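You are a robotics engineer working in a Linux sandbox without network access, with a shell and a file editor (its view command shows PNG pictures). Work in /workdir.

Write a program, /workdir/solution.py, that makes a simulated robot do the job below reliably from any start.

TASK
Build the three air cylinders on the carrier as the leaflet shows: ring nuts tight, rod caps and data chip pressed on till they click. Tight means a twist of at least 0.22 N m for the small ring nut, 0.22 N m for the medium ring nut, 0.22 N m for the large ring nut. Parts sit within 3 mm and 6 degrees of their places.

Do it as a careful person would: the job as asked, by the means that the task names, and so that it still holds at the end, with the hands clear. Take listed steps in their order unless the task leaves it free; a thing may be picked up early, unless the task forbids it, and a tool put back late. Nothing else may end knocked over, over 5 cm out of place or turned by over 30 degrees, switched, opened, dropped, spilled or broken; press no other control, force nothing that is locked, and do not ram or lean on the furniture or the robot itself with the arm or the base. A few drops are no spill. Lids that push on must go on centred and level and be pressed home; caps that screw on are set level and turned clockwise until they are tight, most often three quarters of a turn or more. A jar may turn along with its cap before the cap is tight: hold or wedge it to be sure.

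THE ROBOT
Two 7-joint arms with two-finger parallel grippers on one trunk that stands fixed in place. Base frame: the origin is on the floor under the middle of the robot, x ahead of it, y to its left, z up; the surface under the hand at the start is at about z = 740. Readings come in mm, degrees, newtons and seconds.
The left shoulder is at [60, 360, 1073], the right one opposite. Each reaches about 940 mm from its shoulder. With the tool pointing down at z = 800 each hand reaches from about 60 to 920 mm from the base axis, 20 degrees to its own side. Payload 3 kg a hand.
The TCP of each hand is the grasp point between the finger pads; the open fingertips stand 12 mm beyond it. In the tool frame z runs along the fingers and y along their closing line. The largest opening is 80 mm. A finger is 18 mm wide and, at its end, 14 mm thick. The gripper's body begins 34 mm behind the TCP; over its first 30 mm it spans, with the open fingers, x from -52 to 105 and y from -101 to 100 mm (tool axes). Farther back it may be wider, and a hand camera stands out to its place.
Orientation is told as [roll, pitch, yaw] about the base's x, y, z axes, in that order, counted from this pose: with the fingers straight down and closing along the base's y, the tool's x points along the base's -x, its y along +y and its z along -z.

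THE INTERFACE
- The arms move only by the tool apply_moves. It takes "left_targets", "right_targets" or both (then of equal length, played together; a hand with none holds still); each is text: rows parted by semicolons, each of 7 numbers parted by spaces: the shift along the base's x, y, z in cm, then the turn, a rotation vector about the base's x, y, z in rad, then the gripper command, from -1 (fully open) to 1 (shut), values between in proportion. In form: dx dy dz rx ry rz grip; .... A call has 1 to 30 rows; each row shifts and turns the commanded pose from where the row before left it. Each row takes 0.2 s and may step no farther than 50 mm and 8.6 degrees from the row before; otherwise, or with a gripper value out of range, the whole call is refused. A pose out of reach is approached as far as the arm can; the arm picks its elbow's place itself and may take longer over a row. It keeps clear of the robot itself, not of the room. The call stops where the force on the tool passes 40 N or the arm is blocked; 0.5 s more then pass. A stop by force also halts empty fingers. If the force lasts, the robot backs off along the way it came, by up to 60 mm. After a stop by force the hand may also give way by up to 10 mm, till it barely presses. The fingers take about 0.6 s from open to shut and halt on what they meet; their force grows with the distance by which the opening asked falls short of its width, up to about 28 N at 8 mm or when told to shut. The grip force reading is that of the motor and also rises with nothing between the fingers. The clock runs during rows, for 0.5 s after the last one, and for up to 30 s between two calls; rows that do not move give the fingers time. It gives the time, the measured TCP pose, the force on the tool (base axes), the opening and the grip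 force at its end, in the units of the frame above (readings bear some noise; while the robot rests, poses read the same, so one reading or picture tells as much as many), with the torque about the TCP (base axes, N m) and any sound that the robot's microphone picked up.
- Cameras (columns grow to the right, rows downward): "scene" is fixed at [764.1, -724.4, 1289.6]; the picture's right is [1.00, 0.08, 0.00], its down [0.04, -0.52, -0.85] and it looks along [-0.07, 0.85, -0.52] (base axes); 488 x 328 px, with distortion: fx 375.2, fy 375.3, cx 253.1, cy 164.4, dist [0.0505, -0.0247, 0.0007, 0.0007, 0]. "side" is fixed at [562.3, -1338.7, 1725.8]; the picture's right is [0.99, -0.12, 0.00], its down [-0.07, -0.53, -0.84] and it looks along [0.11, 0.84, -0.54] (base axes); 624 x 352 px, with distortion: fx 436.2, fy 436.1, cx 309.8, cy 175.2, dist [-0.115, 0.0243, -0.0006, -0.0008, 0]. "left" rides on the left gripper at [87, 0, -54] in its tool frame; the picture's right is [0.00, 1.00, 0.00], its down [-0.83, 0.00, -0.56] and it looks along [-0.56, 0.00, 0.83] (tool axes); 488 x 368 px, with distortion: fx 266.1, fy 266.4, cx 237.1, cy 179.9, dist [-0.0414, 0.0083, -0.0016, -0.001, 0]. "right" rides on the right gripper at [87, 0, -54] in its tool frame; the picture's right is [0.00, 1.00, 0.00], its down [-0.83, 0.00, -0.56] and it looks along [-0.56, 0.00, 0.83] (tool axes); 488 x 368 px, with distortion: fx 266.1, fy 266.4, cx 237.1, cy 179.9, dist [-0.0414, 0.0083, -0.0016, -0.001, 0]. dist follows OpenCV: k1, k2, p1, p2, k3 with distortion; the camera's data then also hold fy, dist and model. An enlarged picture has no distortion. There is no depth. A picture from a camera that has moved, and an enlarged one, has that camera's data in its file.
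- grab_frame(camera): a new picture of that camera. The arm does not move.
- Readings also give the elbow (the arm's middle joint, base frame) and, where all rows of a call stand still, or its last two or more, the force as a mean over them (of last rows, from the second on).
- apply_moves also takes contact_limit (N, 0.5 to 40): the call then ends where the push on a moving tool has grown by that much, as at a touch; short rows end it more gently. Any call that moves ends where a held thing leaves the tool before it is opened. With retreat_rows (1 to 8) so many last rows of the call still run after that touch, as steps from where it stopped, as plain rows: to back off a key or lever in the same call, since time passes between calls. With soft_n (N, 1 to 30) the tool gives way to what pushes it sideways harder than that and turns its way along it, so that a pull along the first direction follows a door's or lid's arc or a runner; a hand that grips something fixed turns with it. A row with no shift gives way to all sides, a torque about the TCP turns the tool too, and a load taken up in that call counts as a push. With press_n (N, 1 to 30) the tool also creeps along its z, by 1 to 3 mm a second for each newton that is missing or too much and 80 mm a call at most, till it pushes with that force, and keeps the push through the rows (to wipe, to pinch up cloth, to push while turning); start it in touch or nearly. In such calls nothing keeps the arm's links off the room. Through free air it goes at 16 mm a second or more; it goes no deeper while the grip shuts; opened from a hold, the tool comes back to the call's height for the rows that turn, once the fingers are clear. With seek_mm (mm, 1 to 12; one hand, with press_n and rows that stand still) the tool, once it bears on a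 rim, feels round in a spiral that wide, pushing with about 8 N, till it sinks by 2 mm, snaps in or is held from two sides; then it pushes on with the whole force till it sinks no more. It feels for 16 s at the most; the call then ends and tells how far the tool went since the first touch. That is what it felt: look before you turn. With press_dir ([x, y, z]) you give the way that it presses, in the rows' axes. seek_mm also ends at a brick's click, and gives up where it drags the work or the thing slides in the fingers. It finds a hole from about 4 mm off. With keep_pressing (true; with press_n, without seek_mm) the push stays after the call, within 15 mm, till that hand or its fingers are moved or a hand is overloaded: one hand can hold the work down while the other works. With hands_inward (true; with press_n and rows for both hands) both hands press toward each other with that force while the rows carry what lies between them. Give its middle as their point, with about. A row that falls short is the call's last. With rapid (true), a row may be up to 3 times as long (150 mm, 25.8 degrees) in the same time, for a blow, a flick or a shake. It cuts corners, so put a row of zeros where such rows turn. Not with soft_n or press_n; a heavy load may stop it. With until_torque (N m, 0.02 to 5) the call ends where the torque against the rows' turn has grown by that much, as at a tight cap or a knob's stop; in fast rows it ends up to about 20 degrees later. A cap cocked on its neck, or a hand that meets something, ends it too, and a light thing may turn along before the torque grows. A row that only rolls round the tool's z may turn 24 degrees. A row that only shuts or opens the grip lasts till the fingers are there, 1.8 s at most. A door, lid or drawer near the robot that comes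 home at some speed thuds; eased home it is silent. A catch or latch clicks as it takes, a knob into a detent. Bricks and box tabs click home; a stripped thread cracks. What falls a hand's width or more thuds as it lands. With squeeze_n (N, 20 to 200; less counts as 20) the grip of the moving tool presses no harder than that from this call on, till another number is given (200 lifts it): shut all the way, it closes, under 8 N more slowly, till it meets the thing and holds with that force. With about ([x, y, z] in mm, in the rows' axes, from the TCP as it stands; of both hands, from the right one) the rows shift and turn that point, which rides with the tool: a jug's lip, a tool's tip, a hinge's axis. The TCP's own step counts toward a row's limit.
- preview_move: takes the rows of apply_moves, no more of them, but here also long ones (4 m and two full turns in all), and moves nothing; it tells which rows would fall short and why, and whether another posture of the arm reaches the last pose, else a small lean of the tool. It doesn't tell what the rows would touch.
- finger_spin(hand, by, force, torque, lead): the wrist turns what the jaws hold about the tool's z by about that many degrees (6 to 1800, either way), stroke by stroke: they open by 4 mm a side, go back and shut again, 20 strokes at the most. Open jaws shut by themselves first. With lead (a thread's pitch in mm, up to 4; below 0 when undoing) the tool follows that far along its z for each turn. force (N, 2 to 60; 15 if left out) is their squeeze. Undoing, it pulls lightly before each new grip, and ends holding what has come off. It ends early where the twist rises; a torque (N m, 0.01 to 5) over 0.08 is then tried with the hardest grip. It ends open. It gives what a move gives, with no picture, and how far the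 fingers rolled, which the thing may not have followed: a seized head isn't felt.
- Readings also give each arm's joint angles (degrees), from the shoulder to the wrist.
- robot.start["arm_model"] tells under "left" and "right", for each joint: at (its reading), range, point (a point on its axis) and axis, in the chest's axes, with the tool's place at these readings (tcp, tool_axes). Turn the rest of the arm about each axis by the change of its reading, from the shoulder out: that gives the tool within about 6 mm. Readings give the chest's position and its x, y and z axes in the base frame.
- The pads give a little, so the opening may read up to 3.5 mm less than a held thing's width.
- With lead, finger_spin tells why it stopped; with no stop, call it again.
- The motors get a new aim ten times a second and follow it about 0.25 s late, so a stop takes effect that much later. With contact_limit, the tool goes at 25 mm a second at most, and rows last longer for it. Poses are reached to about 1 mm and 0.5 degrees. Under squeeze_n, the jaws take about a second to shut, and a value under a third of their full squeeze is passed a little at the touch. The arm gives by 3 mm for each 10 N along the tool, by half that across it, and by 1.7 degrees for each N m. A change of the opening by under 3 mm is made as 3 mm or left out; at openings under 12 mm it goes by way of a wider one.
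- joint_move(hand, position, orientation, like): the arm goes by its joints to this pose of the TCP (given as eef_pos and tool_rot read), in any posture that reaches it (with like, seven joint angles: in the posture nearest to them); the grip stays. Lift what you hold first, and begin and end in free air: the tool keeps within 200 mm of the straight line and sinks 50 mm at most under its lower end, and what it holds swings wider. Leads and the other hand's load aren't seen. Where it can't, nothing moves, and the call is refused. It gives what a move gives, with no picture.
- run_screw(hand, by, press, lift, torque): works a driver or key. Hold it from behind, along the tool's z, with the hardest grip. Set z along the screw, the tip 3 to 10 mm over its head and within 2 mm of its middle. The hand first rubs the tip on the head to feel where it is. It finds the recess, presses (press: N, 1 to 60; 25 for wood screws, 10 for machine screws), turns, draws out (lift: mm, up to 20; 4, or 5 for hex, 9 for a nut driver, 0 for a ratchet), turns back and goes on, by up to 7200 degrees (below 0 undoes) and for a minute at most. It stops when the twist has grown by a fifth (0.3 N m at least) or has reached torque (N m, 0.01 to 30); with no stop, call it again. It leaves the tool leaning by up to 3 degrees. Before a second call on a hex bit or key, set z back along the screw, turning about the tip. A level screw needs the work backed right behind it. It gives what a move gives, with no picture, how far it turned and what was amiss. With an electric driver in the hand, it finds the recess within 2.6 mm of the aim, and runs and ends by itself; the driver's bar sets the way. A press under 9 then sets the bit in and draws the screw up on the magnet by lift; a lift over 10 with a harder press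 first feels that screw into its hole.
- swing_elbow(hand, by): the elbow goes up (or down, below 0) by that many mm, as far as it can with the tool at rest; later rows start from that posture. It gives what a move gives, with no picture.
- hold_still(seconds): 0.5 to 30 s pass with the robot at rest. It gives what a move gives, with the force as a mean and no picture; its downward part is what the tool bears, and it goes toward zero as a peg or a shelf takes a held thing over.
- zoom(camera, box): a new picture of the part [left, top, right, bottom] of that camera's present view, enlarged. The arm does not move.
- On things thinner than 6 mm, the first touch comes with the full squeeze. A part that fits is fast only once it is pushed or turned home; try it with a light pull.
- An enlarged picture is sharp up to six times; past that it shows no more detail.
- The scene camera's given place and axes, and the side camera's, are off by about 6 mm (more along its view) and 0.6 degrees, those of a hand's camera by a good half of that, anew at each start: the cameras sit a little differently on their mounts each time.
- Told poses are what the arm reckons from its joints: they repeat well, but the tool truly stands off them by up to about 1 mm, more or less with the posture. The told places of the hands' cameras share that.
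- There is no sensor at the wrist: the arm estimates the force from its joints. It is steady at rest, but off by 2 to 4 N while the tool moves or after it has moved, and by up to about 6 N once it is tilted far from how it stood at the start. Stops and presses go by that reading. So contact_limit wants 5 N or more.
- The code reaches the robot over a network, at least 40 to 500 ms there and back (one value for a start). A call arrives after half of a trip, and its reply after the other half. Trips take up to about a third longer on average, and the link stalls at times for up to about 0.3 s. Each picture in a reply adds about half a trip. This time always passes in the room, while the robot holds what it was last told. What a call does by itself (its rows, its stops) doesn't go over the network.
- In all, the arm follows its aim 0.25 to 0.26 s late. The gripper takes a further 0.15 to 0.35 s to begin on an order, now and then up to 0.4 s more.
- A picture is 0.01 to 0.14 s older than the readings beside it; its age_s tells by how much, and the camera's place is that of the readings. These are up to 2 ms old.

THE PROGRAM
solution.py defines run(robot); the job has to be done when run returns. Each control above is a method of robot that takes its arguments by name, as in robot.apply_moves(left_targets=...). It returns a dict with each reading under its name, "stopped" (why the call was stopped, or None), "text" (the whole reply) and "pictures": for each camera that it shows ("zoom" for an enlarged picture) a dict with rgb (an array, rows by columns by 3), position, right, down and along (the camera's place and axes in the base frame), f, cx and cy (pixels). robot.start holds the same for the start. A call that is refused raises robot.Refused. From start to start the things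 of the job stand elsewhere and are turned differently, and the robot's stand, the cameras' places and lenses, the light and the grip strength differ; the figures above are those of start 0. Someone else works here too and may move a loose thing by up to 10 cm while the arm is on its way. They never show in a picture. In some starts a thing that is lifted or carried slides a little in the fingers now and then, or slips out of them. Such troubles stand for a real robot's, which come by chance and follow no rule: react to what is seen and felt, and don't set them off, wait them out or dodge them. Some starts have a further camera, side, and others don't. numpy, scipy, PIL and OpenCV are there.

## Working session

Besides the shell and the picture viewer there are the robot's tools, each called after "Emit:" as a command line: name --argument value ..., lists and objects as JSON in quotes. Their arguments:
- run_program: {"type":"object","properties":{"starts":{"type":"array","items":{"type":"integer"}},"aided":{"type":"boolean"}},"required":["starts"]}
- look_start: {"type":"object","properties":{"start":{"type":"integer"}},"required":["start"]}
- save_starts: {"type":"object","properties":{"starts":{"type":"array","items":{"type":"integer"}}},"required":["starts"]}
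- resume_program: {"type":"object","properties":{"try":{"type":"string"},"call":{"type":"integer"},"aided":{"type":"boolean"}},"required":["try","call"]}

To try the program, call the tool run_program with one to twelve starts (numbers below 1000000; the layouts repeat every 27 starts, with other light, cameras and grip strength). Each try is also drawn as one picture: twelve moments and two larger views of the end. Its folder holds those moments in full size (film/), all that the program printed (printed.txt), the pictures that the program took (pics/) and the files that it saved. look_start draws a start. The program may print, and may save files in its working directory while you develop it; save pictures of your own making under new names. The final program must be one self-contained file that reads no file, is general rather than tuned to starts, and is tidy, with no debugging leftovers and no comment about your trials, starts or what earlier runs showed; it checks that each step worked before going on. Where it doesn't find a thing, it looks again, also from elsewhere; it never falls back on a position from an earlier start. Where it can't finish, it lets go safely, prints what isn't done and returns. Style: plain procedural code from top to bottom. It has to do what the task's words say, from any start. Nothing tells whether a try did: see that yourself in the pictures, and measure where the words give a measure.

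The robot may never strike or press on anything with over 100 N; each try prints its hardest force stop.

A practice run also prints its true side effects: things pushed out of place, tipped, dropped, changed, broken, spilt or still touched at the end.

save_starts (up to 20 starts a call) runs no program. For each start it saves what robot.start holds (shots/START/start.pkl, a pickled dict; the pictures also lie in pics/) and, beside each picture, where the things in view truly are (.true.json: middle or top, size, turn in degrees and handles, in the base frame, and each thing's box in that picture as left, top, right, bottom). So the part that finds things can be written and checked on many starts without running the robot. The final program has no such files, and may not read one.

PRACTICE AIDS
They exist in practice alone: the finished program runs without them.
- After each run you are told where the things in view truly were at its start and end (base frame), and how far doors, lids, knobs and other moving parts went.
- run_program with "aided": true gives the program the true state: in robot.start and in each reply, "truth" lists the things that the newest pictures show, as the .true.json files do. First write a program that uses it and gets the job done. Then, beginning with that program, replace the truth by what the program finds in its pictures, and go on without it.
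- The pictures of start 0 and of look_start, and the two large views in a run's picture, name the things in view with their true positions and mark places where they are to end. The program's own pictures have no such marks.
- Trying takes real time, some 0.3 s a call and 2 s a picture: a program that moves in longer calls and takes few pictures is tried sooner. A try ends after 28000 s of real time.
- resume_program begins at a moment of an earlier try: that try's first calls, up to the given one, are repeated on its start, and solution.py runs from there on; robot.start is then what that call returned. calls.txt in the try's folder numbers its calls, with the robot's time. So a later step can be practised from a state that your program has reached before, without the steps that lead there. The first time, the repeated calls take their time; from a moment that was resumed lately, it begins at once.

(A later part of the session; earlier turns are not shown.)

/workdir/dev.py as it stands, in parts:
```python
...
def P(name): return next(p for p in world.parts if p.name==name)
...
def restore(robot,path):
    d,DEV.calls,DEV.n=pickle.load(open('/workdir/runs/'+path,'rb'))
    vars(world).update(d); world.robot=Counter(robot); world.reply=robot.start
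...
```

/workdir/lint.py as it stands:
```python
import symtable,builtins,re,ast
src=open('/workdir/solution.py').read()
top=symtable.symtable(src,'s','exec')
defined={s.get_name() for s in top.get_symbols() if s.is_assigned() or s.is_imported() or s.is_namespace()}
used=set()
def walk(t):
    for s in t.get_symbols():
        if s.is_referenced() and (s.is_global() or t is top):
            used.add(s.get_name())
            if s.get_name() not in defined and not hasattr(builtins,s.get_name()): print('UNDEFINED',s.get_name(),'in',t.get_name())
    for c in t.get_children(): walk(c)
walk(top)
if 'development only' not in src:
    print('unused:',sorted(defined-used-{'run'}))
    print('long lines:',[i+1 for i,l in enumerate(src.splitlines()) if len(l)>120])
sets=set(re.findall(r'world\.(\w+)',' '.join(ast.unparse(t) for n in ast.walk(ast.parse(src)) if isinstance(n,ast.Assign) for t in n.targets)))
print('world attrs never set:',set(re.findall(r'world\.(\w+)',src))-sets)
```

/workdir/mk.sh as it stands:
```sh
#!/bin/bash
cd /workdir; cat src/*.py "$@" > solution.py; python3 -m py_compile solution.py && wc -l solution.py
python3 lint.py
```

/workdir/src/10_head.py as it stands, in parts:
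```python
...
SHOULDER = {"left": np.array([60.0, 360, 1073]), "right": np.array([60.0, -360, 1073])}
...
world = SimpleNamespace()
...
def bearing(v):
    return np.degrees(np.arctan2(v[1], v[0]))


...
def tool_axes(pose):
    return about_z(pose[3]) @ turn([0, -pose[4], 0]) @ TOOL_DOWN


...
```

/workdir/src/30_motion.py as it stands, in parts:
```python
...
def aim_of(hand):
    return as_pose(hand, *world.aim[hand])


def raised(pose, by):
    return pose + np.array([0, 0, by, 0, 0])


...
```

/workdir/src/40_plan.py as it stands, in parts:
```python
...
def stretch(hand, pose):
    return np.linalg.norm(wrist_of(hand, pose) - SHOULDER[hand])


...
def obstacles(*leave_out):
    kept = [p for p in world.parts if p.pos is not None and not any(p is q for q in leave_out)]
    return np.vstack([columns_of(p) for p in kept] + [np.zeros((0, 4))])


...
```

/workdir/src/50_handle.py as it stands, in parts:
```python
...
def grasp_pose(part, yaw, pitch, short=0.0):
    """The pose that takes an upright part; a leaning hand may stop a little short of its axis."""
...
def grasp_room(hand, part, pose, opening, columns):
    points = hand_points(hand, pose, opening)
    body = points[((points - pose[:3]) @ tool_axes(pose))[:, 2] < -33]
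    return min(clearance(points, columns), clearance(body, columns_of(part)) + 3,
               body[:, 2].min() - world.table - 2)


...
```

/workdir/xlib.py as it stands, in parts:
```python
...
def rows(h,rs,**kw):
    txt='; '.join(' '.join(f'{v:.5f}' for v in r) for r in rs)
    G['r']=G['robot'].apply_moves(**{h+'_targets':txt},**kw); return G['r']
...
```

View /workdir/tmp/m.png

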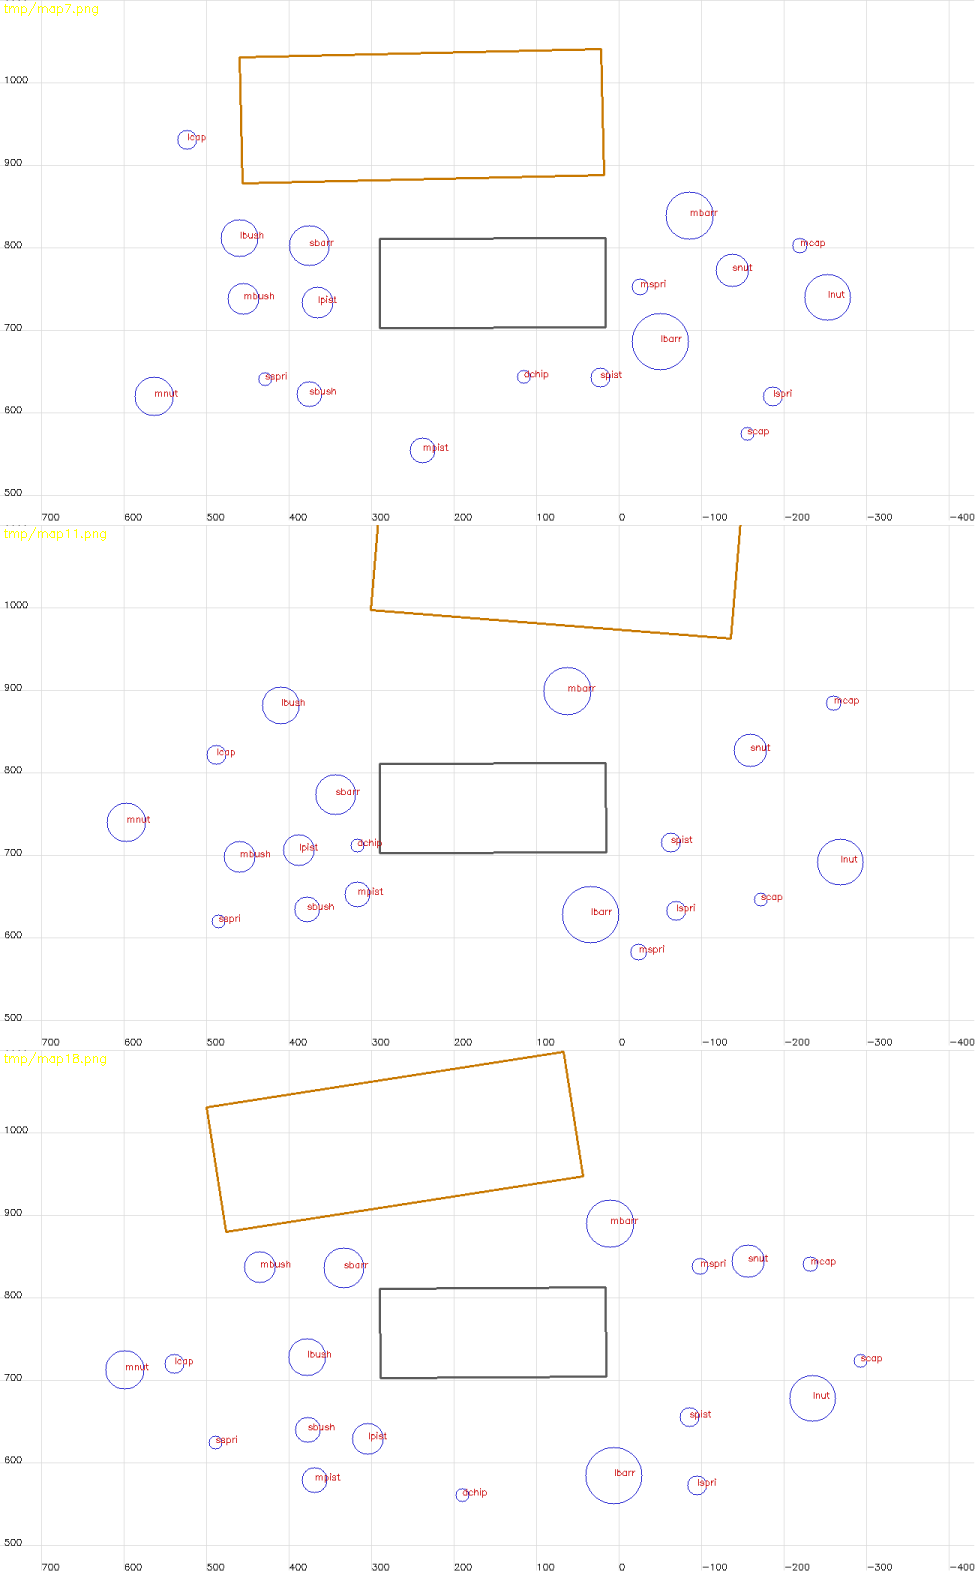

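```bash
cd /workdir && tail -32 runs/018_start10/log.txt | cut -c1-260; echo ------; tail -22 runs/018_start6/log.txt | cut -c1-260; echo; grep -rh -i "preview" runs/*/calls.txt | head -3; grep -l preview x*.py xlib.py
```

```text
   fit 117 large ring nut sup=0.90 pos=[ 576.08 -210.56  740.12] d=[-0.24  0.6  -0.  ] tilt=[ 0. -0.] yaw=0.0
   fit 118 large ring nut (held) sup=0.91 pos=[ 576.59 -210.58  754.5 ] d=[ 0.31 -0.12 -0.42] tilt=[ 0.05 -0.12] yaw=0.0
PICKED left large ring nut [-0.02 -0.02 20.5 ] [386] t=905.0 [ 576.6 -210.6  775.   -18.2   -0.1] F=[0.8, 1.0, -2.5] M=[-0.02, 0.17, -0.07] w=56.1 gf=30.5 
   fit 119 large ring nut (held) sup=0.94 pos=[766.18  68.62 869.18] d=[0.04 0.03 0.08] tilt=[ 0.14 -0.3 ] yaw=17.9
LINED large ring nut [ -0.04   0.3  122.35] [-0.05  0.01 20.42] [389] t=912.5 [766.2  68.4 882.9  -0.3  -0.1] F=[1.4, -0.2, 0.5] M=[0.18, 0.16, 0.07] w=56.1 gf=30.3 
!  [390] stopped in row 17 (left hand): the force on the tool changed by as much as was asked; the commanded pose now l []
LOW 7.0 [ 1.46  0.39 74.55] [390] t=916.8 [767.6  68.5 835.1  -0.2   0.2] F=[1.9, -0.8, 0.4] M=[0.05, 0.0, 0.17] w=56.3 gf=30.3 stopped in row 17 (left hand): touch
   fit 120 large ring nut (held) sup=0.35 pos=[764.09  68.09 872.52] d=[-1.39  0.11  2.84] tilt=[5.41 0.05] yaw=18.1
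   fit 121 large ring nut (held) sup=0.96 pos=[762.21  68.04 870.37] d=[-3.27  0.06  0.69] tilt=[14.26 -0.1 ] yaw=18.5
LINED large ring nut [  0.62  -0.46 120.24] [ 3.22  0.06 19.74] [396] t=925.9 [765.3   67.6  880.3   -0.02  13.8 ] F=[0.1, -1.1, 0.0] M=[0.22, 0.05, 0.14] w=56.3 gf=30.1 
!  [397] stopped in row 17 (left hand): the force on the tool changed by as much as was asked; the commanded pose now l []
LOW 7.5 [ 1.12 -0.06 75.14] [397] t=930.0 [765.8  68.  835.2   0.   13.8] F=[-0.3, 0.3, 1.5] M=[0.06, -0.07, 0.12] w=56.3 gf=30.0 stopped in row 17 (left hand): touch
!  [399] stopped in row 6 (left hand): the force on the tool changed by as much as was asked; the commanded pose now li []
LOW 5.7 [ 3.46  0.78 73.26] [399] t=949.3 [767.9   68.8  833.3    1.25  14.5 ] F=[1.0, -1.8, 1.2] M=[0.36, 0.09, 0.13] w=56.1 gf=30.0 stopped in row 6 (left hand): touch
   fit 122 large ring nut (held) sup=0.28 pos=[763.33  68.43 867.52] d=[-3.02  0.17 -1.75] tilt=[ 3.74 -0.18] yaw=18.1
   fit 123 large ring nut (held) sup=0.68 pos=[761.6   69.33 873.81] d=[-4.76  1.08  4.53] tilt=[16.78 -0.31] yaw=18.8
LINED large ring nut [  0.11   0.   122.67] [ 6.71  1.12 14.17] [403] t=956.6 [764.8  67.  878.4  -0.   31.1] F=[0.9, -1.9, 0.0] M=[0.37, 0.18, 0.22] w=56.1 gf=30.4 
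!  [404] stopped in row 17 (left hand): the force on the tool changed by as much as was asked; the commanded pose now l []
LOW 11.5 [ 1.04 -1.1  79.09] [404] t=960.8 [765.6  65.9 834.8   0.   31.6] F=[1.4, 0.3, -0.6] M=[0.16, 0.17, 0.11] w=56.1 gf=30.4 stopped in row 17 (left hand): touch
!! [405] moved large piston [766.  68. 810.] -> [771.  70. 812.] {'size': [39.0, 39.0, 96.0], 'yaw': -73.0, 'tilt': 5, 'foot_top_z': [763.0, 862.0]}
!! [405] moved large spring [766.  68. 791.] -> [769.  69. 793.] {'size': [25.0, 25.0, 34.0], 'yaw': -42.0, 'tilt': 5, 'foot_top_z': [775.0, 811.0]}
!! [405] moved large guide bush [766.  69. 819.] -> [771.  70. 821.] {'size': [47.0, 47.0, 22.0], 'yaw': -87.0, 'tilt': 4, 'foot_top_z': [808.0, 834.0]}
!  [406] stopped in row 5 (left hand): the force on the tool changed by as much as was asked; the commanded pose now li []
LOW 9.0 [ 7.74  1.57 76.58] [406] t=980.0 [772.3   68.6  832.3   -1.05  31.5 ] F=[-0.6, -0.4, 0.5] M=[0.13, 0.16, -0.02] w=56.1 gf=30.0 stopped in row 5 (left hand): touch
!! [407] moved large piston [771.  69. 812.] -> [766.  68. 810.] {'size': [39.0, 39.0, 96.0], 'yaw': -73.0, 'tilt': 0, 'foot_top_z': [762.0, 858.0]}
!! [407] moved large spring [769.  68. 792.] -> [766.  68. 791.] {'size': [25.0, 25.0, 34.0], 'yaw': -41.0, 'tilt': 0, 'foot_top_z': [774.0, 807.0]}
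!! [407] moved large guide bush [771.  69. 820.] -> [766.  68. 819.] {'size': [47.0, 47.0, 22.0], 'yaw': -87.0, 'tilt': 0, 'foot_top_z': [808.0, 830.0]}
   fit 124 large ring nut (held) sup=0.17 pos=[766.5   68.04 870.4 ] d=[-0.08  0.02  1.49] tilt=[-0.78 -0.15] yaw=18.2
   fit 125 large ring nut (held) sup=0.30 pos=[764.63  67.58 879.72] d=[-1.95 -0.44 10.81] tilt=[-4.72 -0.2 ] yaw=18.3
stopped: the large ring nut sits askew in the fingers
the left hand could not withdraw: there is no room to set the large ring nut down
not done: large ring nut, small rod cap, medium rod cap, large rod cap
------
  off small guide bush [-2.36  2.25]
  off large piston [-1.19  3.18]
  off large guide bush [-3.6   4.13]
  off medium ring nut [-3.52  0.43]
== state survey at call 49
   fit 1 data chip sup=0.00 pos=[651.32 177.75 740.76] d=[0. 0. 0.] tilt=[-0.  0.] yaw=-0.0
the data chip is not where it was; looking for it
!!! LOST data chip [651.32 177.75 740.76] [52] t=69.6 [652.2 177.8 786.3 -27.1   0.1] F=[-0.9, -0.6, -0.9] M=[0.13, -0.14, 0.11] w=33.5 gf=0.1  [52] t=69.6 [ 470.1 -499.3 1020.6   -0.1    0. ] F=[-1.5, -0.1, -0.3] M=[0.1, -0.13, -0.03] w=79.9 gf=0.1 
== state lost52 at call 52
   fit 2 data chip sup=1.00 pos=[676.03 241.44 740.76] d=[0.03 0.44 0.  ] tilt=[0. 0.] yaw=-0.0
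FOUND [676.03 241.44 740.76]
   fit 3 data chip sup=1.00 pos=[676.74 239.4  740.76] d=[ 0.71 -2.04 -0.  ] tilt=[0. 0.] yaw=0.0
   fit 4 data chip sup=1.00 pos=[676.6  239.19 740.76] d=[-0.14 -0.21  0.  ] tilt=[0. 0.] yaw=0.0
   fit 5 data chip (held) sup=1.00 pos=[677.18 238.28 755.81] d=[ 0.68 -0.3  -0.54] tilt=[-0.26  0.1 ] yaw=0.0
PICKED left data chip [-0.34 -0.1  20.29] [64] t=86.1 [676.9 238.5 776.1 -20.8   0. ] F=[-1.4, 1.6, -1.9] M=[-0.12, -0.11, -0.3] w=16.6 gf=42.1 
   fit 6 data chip (held) sup=1.00 pos=[720.1  201.77 770.53] d=[-0.54  0.03  0.32] tilt=[-0.48 -0.11] yaw=21.7
LINED data chip [ 0.23 -0.25 22.87] [ 0.2  -0.07 19.97] [67] t=91.5 [720.7 201.8 783.6   0.9   0. ] F=[-2.4, 2.4, -1.0] M=[-0.21, -0.29, 0.03] w=16.6 gf=41.5 
LOW 1.9 [ 0.83 -0.15 12.87] [68] t=93.7 [721.3 201.9 773.6   0.9   0. ] F=[-3.2, 3.5, 2.7] M=[-0.06, -0.23, 0.06] w=16.6 gf=42.1 
stopped: the data chip does not click on
   fit 7 data chip (held) sup=1.00 pos=[625.35 195.13 741.64] d=[ 0.05 -0.02  2.91] tilt=[-0.69 -0.26] yaw=41.7
SET left data chip [626.76 194.43 740.76]
not done: data chip, small barrel, medium barrel, large barrel, small piston, medium piston, large piston, small spring, medium spring, large spring, small guide bush, medium guide bush, large guide bush, small ring nut, medium ring nut, large ring nut, small 

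83 157.5 s preview_move
84 157.8 s preview_move
85 158.1 s preview_move
x3.py
```

```bash
cd /workdir && cat x3.py | head -30; grep -h -A3 "preview" runs/00[5-9]*/printed.txt | head -8 | cut -c1-400; python3 - <<'EOF'
import glob,re,numpy as np,collections
np.set_printoptions(precision=2,suppress=True,linewidth=200)
D=collections.defaultdict(list)
for f in sorted(glob.glob('/workdir/runs/018*/log.txt')):
    name=None
    for l in open(f):
        m=re.match(r'LINED (.*?) \[(.*?)\]',l)
        if m: name=m[1]; a=np.array(m[2].split(),float); n=0; continue
        m=re.match(r'LOW (\S+) \[(.*?)\]',l)
        if m and n==0:
            n=1; b=np.array(m[2].split(),float); D[name].append([*a[:2],*b[:2],float(m[1]),'touch' in l])
for k,v in D.items():
    v=np.array(v); print(f'{k:18s}',len(v),'lined',v[:,:2].mean(0),'end mean',v[:,2:4].mean(0),'max',np.abs(v[:,2:4]).max(0),'short',v[:,4].min(),v[:,4].max(),'touch',int(v[:,5].sum()))
EOF
```

```text
def run(robot):
    import os
    init(robot); np.set_printoptions(precision=1,suppress=True)
    print(os.getcwd(), os.path.exists('/workdir/runs/004_start0/log.pkl'))
    h='left'
    cmd=pose(h)[0].copy()
    def go(pts):
        nonlocal cmd
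        rs=[]
        for p in pts:
            rs.append([*((p-cmd)/10),0,0,0,-1]); cmd=np.array(p,float)
        rows(h,rs); return pose(h)[0]-cmd
    def line(a,b,n): return [a+(b-a)*(k+1)/n for k in range(n)]
    T=np.array([765,160,880.])
    rng=np.random.default_rng(0)
    go(line(cmd,T,8))
    for mode in ('plain','still','slow','dither'):
        for k in range(5):
            A=T+np.r_[rng.uniform(-100,0),rng.uniform(-100,100),30]
            pts=line(cmd,A,4)+line(A,T+[0,0,30],4)
            if mode=='plain': pts+=line(T+[0,0,30],T,2)
            if mode=='still': pts+=line(T+[0,0,30],T,2)+[T]*5
            if mode=='slow': pts+=[T+[0,0,z] for z in (20,12,8,5,3,2,1,0)]
            if mode=='dither': pts+=line(T+[0,0,30],T,2)+[T+r*np.array([np.cos(i*2.1),np.sin(i*2.1),0]) for i,r in enumerate((1.5,1.3,1.1,.9,.7,.5,.3,0))]
            e=go(pts); f=G['r']['left_wrist_force']
            e2=go([T]); 
            e3=go([T-[0,0,z] for z in (2,4,6)]); f3=G['r']['left_wrist_force']
            e4=go([T-[0,0,z] for z in (8,10,12)])
            print(mode,e,e2,e3,e4,f,f3,G['r']['left_wrist_force'],G['r']['left_tool_rot'])
    print(brief(h))
data chip          11 lined [-0.03 -0.16] end mean [ 0.36 -0.15] max [0.83 0.54] short 1.4 4.7 touch 2
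small barrel       10 lined [0.09 0.1 ] end mean [0.29 0.01] max [0.63 0.51] short 0.2 1.2 touch 0
medium barrel      10 lined [-0.13  0.01] end mean [ 0.04 -0.14] max [0.48 0.73] short 0.1 1.2 touch 1
large barrel       11 lined [-0.05  0.04] end mean [ 0.04 -0.19] max [0.43 0.41] short 0.5 5.5 touch 1
small piston       13 lined [ 0.59 -0.02] end mean [1.26 0.07] max [5.58 0.79] short 0.5 62.2 touch 4
medium piston      9 lined [0.03 0.12] end mean [0.32 0.13] max [0.82 0.44] short -0.1 0.8 touch 0
large piston       9 lined [-0.06  0.04] end mean [0.33 0.06] max [0.73 0.72] short -0.1 0.9 touch 0
small spring       9 lined [0.14 0.08] end mean [0.06 0.2 ] max [0.68 0.9 ] short -0.9 0.4 touch 0
medium spring      9 lined [ 0.07 -0.08] end mean [-0.    0.01] max [0.41 1.06] short -0.6 0.9 touch 0
large spring       9 lined [0.07 0.02] end mean [0.14 0.16] max [0.84 0.61] short -0.7 0.6 touch 0
small guide bush   9 lined [-0.11  0.18] end mean [0.23 0.1 ] max [0.9  0.41] short 0.1 1.1 touch 0
medium guide bush  9 lined [ 0.13 -0.16] end mean [ 0.13 -0.02] max [0.69 0.54] short 0.4 1.1 touch 0
large guide bush   10 lined [-0.1   0.08] end mean [ 0.17 -0.07] max [0.76 0.63] short 0.1 3.8 touch 0
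small ring nut     9 lined [-0.   -0.07] end mean [0.26 0.03] max [0.85 0.44] short 1.4 2.3 touch 1
medium ring nut    9 lined [-0.08 -0.06] end mean [ 0.03 -0.13] max [0.54 0.41] short 1.4 2.4 touch 0
large ring nut     11 lined [ 0.02 -0.1 ] end mean [ 0.3 -0.1] max [1.46 1.1 ] short 1.0 11.5 touch 3
small rod cap      8 lined [-0.09 -0.03] end mean [ 0.45 -0.15] max [0.8 0.8] short 1.2 1.9 touch 0
medium rod cap     8 lined [-0.11 -0.07] end mean [ 0.35 -0.15] max [0.66 0.38] short 0.1 2.2 touch 0
large rod cap      7 lined [0.06 0.38] end mean [0.36 0.04] max [0.61 0.31] short 1.3 2.1 touch 0
```

```bash
cd /workdir && grep -n "== state" runs/018_start7/log.txt | tail -2; cat > x9.py <<'EOF'
def prev(hand,poses):
    tcp,tool=world.aim[hand]; rows=[]
    for pose in poses:
        axes=tool_axes(pose); rows.append([*(pose[:3]-tcp)/10,*Rotation.from_matrix(axes@tool.T).as_rotvec(),0]); tcp,tool=pose[:3],axes
    return world.robot.preview_move(**{f'{hand}_targets':'; '.join(' '.join(f'{v:.5f}' for v in r) for r in rows)})
def run(robot):
    restore(robot,'018_start7/state_medium_rod_cap.pkl')
    part=P('large rod cap'); ahead=bearing(part.pos-SHOULDER['left']); s=aim_of('left'); print(s)
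    first=True
    for pitch,wound,short in ((-42,-205,5),(-42,-200,5),(-52,-205,0),(-52,-212,0),(-52,-220,0),(-60,-225,0),(-42,-205,0),(-42,-180,0),(-52,-230,0),(-52,130,0),(-52,150,0)):
        g=grasp_pose(part,ahead+wound,pitch,short)
        a=raised(s,150); b=g.copy(); b[2]=a[2]; b[0]-=150
        r=prev('left',[a,*[a+(b-a)*t for t in (.25,.5,.75,1)],raised(g,30),g])
        if first: print({k:v for k,v in r.items() if k!='pictures'}); first=False
        print(pitch,wound,round(stretch('left',g)),round(grasp_room('left',part,g,part.width+9,obstacles(part)),1),r['text'][:500])
EOF
./mk.sh dev.py x9.py
```

```text
215:== state small_rod_cap at call 380
233:== state medium_rod_cap at call 412
1455 solution.py
world attrs never set: set()
```

Emit:
resume_program --try "018_start7" --call 412 --aided true

```text
start 7: the program ran to its end; ended at 1069 s after 11 calls; force stops 0; side effects: none; picture: runs/021_start7/film.png
truly, at the start (base frame, mm): small barrel middle [803.0, 373.0, 771.0], turned -98.0 degrees; small piston middle [642.0, 23.0, 788.0], turned -58.0 degrees; small spring middle [642.0, 428.0, 757.0], turned -70.0 degrees; small guide bush middle [623.0, 374.0, 751.0], turned -84.0 degrees; medium barrel middle [838.0, -85.0, 771.0], turned -92.0 degrees; medium piston middle [554.0, 237.0, 788.0], turned -68.0 degrees; medium spring middle [753.0, -30.0, 757.0], turned -122.0 degrees; medium guide bush middle [738.0, 454.0, 751.0], turned -78.0 degrees; large barrel middle [685.0, -50.0, 771.0], turned -78.0 degrees; large piston middle [734.0, 364.0, 788.0], turned -122.0 degrees; large spring middle [620.0, -186.0, 757.0], turned -66.0 degrees; large guide bush middle [812.0, 458.0, 751.0], turned -116.0 degrees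; small ring nut middle [772.0, -137.0, 748.0], turned -109.0 degrees; small rod cap middle [574.0, -156.0, 748.0], turned -104.0 degrees; medium ring nut middle [621.0, 563.0, 748.0], turned -52.0 degrees; medium rod cap middle [802.0, -218.0, 748.0], turned -103.0 degrees
truly, at the end (base frame, mm): small barrel middle [766.0, 242.0, 783.0], turned -90.0 degrees; small piston middle [766.0, 243.0, 810.0], turned -29.0 degrees; small spring middle [765.0, 242.0, 791.0], turned -116.0 degrees; small guide bush middle [766.0, 242.0, 819.0], turned -85.0 degrees; medium barrel middle [766.0, 160.0, 783.0], turned -89.0 degrees; medium piston middle [766.0, 160.0, 810.0], turned -54.0 degrees; medium spring middle [765.0, 159.0, 791.0], turned -62.0 degrees; medium guide bush middle [766.0, 160.0, 819.0], turned -85.0 degrees; large barrel middle [766.0, 68.0, 783.0], turned -89.0 degrees; large piston middle [766.0, 68.0, 810.0], turned -112.0 degrees; large spring middle [766.0, 68.0, 791.0], turned -21.0 degrees; large guide bush middle [766.0, 68.0, 819.0], turned -122.0 degrees; small ring nut middle [766.0, 242.0, 813.0], turned -91.0 degrees; small rod cap middle [766.0, 243.0, 858.0], turned -58.0 degrees; medium ring nut middle [766.0, 160.0, 813.0], turned -92.0 degrees; medium rod cap middle [766.0, 160.0, 858.0], turned -64.0 degrees
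': [752.0, 814.0]}, {'name': 'large piston', 'centre': [766.0, 68.0, 810.0], 'size': [39.0, 39.0, 96.0], 'yaw': -112.0, 'tilt': 0, 'foot_top_z': [762.0, 858.0]}, {'name': 'large spring', 'centre': [766.0, 68.0, 791.0], 'size': [25.0, 25.0, 34.0], 'yaw': -21.0, 'tilt': 0, 'foot_top_z': [774.0, 807.0]}, {'name': 'large guide bush', 'centre': [766.0, 68.0, 819.0], 'size': [47.0, 47.0, 22.0], 'yaw': -122.0, 'tilt': 0, 'foot_top_z': [808.0, 830.0]}, {'name': 'small ring nut', 'centre': [766.0, 242.0, 813.0], 'size': [42.0, 42.0, 16.0], 'yaw': -91.0, 'tilt': 0, 'foot_top_z': [805.0, 821.0]}, {'name': 'small rod cap', 'centre': [766.0, 243.0, 858.0], 'size': [18.0, 18.0, 17.0], 'yaw': -58.0, 'tilt': 0, 'foot_top_z': [849.0, 866.0]}, {'name': 'medium ring nut', 'centre': [766.0, 160.0, 813.0], 'size': [49.0, 49.0, 16.0], 'yaw': -92.0, 'tilt': 0, 'foot_top_z': [805.0, 821.0]}, {'name': 'medium rod cap', 'centre': [766.0, 160.0, 858.0], 'size': [20.0, 20.0, 17.0], 'yaw': -64.0, 'tilt': 0, 'foot_top_z': [849.0, 866.0]}]}
-42 -205 716 4.5 every row is in reach
-42 -200 713 -0.4 every row is in reach
-52 -205 715 0.3 left hand would fall short: row 7 (row 7: joint 2, 7 at its end (1 is at the shoulder); short by 26.0 mm and 0.0 degrees; another posture of the arm reaches the last pose)
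-52 -212 718 0.3 left hand would fall short: row 6, 7 (row 6: joint 2, 7 at its end (1 is at the shoulder); short by 37.0 mm and 0.0 degrees; another posture of the arm reaches the last pose)
-52 -220 725 0.3 left hand would fall short: row 6, 7 (row 6: joint 2, 7 at its end (1 is at the shoulder); short by 109.0 mm and 1.0 degrees; no clear posture reaches the last pose from here)
-60 -225 730 -9.5 left hand would fall short: row 6, 7 (row 6: joint 2, 7 at its end (1 is at the shoulder); short by 228.0 mm and 1.0 degrees; no clear posture reaches the last pose from here)
-42 -205 720 0.3 left hand would fall short: row 7 (row 7: joint 2, 7 at its end (1 is at the shoulder); short by 8.0 mm and 0.0 degrees; no clear posture reaches the last pose from here)
-42 -180 715 -29.7 every row is in reach
-52 -230 739 0.3 left hand would fall short: row 6, 7 (row 6: joint 2, 7 at its end (1 is at the shoulder); short by 263.0 mm and 1.0 degrees; no clear posture reaches the last pose from here)
-52 130 739 0.3 left hand would fall short: row 6, 7 (row 6: the arm is stretched; short by 20.0 mm and 0.0 degrees; no clear posture reaches the last pose from here)
-52 150 717 0.3 every row is in reach
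```

```bash
cd /workdir && grep -h -B2 -A1 PRESSED runs/018_start{0,5}/log.txt | cut -c1-210 | head -30; grep -h -B2 -A4 "LOW [3-9]\.[0-9] " runs/018_start{0,1,5,7,8,9,12,13}/log.txt | cut -c1-200 | head -50
```

```text
LOW 1.8 [ 0.38  0.05 12.82] [63] t=100.2 [721.4 202.1 773.8   0.1   0. ] F=[0.0, 0.4, 3.4] M=[-0.1, 0.04, -0.01] w=16.8 gf=28.1 
!  [65] None ['heard: snap']
PRESSED [ 1.29  0.25 10.32] [65] t=105.1 [722.2 202.3 771.3   0.2   0.3] F=[-8.5, 2.3, 20.9] M=[0.08, 0.03, 0.14] w=16.8 gf=28.3 heard: snap
   fit 5 data chip sup=1.00 pos=[720.85 202.15 752.01] d=[-0.01  0.13  0.03] tilt=[0. 0.] yaw=0.2
--
LOW 1.2 [  0.25  -0.2  109.23] [393] t=988.2 [766.2 241.9 866.2  -0.2  -0.1] F=[1.0, 0.5, 1.2] M=[-0.07, 0.21, 0.09] w=17.2 gf=27.9 
!  [394] None ['heard: snap']
PRESSED [  1.94  -0.3  107.84] [394] t=990.6 [767.8 241.8 864.8  -0.2   0.2] F=[-2.4, 1.3, 15.2] M=[0.01, 0.26, -0.03] w=17.2 gf=28.3 heard: snap
   fit 123 small rod cap sup=0.96 pos=[766.65 242.37 848.43] d=[ 0.    0.17 -0.55] tilt=[0. 0.] yaw=0.2
--
LOW 1.4 [  0.66  -0.34 109.41] [424] t=1052.7 [765.8 160.3 866.9   0.7  -0.2] F=[0.6, -0.5, 0.9] M=[0.02, 0.22, 0.07] w=19.1 gf=28.3 
!  [425] None ['heard: snap']
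PRESSED [  1.79  -0.54 108.02] [425] t=1055.1 [766.8 160.1 865.5   0.7   0.2] F=[-0.4, -0.4, 15.1] M=[-0.04, 0.15, 0.15] w=19.1 gf=28.2 heard: snap
   fit 133 medium rod cap sup=0.93 pos=[766.78 159.85 848.51] d=[ 0.74 -0.83 -0.48] tilt=[ 0. -0.] yaw=0.2
--
LOW 1.5 [  0.5   -0.03 109.53] [456] t=1115.5 [764.8  68.1 867.2   0.3  -0.2] F=[0.7, -0.2, -0.9] M=[0.02, 0.0, 0.06] w=23.0 gf=28.3 
!  [457] None ['heard: snap']
PRESSED [  1.82  -0.72 107.84] [457] t=1117.9 [766.   67.4 865.5   0.3   0.2] F=[-0.7, 2.0, 15.4] M=[-0.06, 0.18, 0.08] w=23.0 gf=28.0 heard: snap
   fit 143 large rod cap sup=0.87 pos=[766.04  68.09 848.66] d=[ 0.7  -0.04 -0.33] tilt=[ 0. -0.] yaw=0.2
--
LOW 1.9 [ 0.43  0.2  12.86] [59] t=74.5 [721.8 201.  775.4   0.1  -0. ] F=[0.1, -1.5, 1.8] M=[0.03, -0.03, 0.26] w=16.4 gf=41.0 
!  [61] None ['heard: snap']
PRESSED [0.71 0.2  9.96] [61] t=78.9 [722.  201.  772.5   0.1   0.2] F=[-7.1, 1.0, 18.8] M=[0.1, 0.2, 0.21] w=16.4 gf=40.3 heard: snap
   fit 5 data chip sup=1.00 pos=[721.29 200.76 753.06] d=[-0.11  0.13 -0.1 ] tilt=[0. 0.] yaw=0.1
--
LOW 1.2 [  0.8   -0.21 109.24] [419] t=934.0 [765.6 240.6 868.8  -0.4   0.1] F=[2.8, -0.2, 2.3] M=[0.07, 0.26, 0.01] w=16.8 gf=40.9 
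!  [420] None ['heard: snap']
PRESSED [  1.97  -0.31 108.24] [420] t=936.2 [766.7 240.5 867.8  -0.4   0.3] F=[-1.6, 0.7, 14.9] M=[0.16, 0.24, 0.02] w=16.8 gf=41.4 heard: snap
   fit 145 small rod cap sup=0.97 pos=[766.17 240.89 850.16] d=[0.64 0.25 0.  ] tilt=[0. 0.] yaw=0.1
--
   fit 81 large guide bush (held) sup=0.93 pos=[766.27  67.02 871.66] d=[ 0.36  0.02 -0.07] tilt=[-0.42 -0.28] yaw=-5.6
LINED large guide bush [  0.26  -0.13 123.68] [-0.93 -0.18 24.84] [265] t=443.6 [764.7  67.8 889.1   0.4   0.1] F=[0.3, -2.4, 0.4] M=[0.28, 0.14, -0.14] w=24.1 gf=27.7 
LOW 3.8 [ 0.76 -0.63 70.98] [266] t=448.1 [765.2  67.3 836.4   0.4   0.1] F=[-2.6, 0.1, 6.5] M=[-0.02, 0.18, -0.1] w=23.8 gf=27.9 
   fit 82 large guide bush (held) sup=0.93 pos=[766.27  67.33 868.81] d=[ 0.5   0.01 -3.65] tilt=[-0.5  -0.28] yaw=-5.6
LINED large guide bush [  0.36   0.17 121.93] [-1.42 -0.18 28.5 ] [271] t=455.2 [764.3  68.1 891.    0.4   0.1] F=[0.2, -2.0, -0.7] M=[0.16, 0.16, -0.07] w=23.8 gf=28.3 
LOW 0.1 [ 0.51  0.07 67.33] [272] t=459.5 [764.4  68.  836.4   0.4   0.2] F=[1.7, -1.2, 1.6] M=[-0.02, 0.03, -0.11] w=23.8 gf=28.2 
   fit 83 large guide bush sup=1.00 pos=[765.42  68.06 807.89] d=[ 0.01  0.3  -0.69] tilt=[-0.  0.] yaw=0.2
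--
LINED data chip [ 0.17 -0.44 23.33] [-0.67 -0.02 20.97] [61] t=102.4 [720.8 201.2 784.5  -0.1  -0.1] F=[0.2, -0.8, 0.3] M=[0.21, 0.05, 0.08] w=16.8 gf=28.7 
!  [62] stopped in row 8 (left hand): the force on the tool changed by as much as was asked; the commanded pose now li []
LOW 4.7 [ 0.27 -0.54 15.73] [62] t=105.0 [720.9 201.1 776.9  -0.1  -0.1] F=[-0.4, -1.2, 0.0] M=[0.35, -0.09, 0.11] w=16.8 gf=29.5 stopped in row 8 (left hand): touch
!  [63] None ['heard: snap']
PRESSED [ 0.3  -0.04 11.53] [63] t=107.5 [720.9 201.6 772.7  -0.1   0. ] F=[-4.6, 0.9, 9.0] M=[0.23, -0.03, 0.05] w=16.8 gf=28.6 heard: snap
   fit 5 data chip sup=1.00 pos=[721.17 201.53 752.26] d=[-0.1  -0.09  0.07] tilt=[ 0. -0.] yaw=0.0
   fit 6 data chip sup=1.00 pos=[721.35 201.49 752.19] d=[ 0.08 -0.12  0.  ] tilt=[ 0. -0.] yaw=0.0
```

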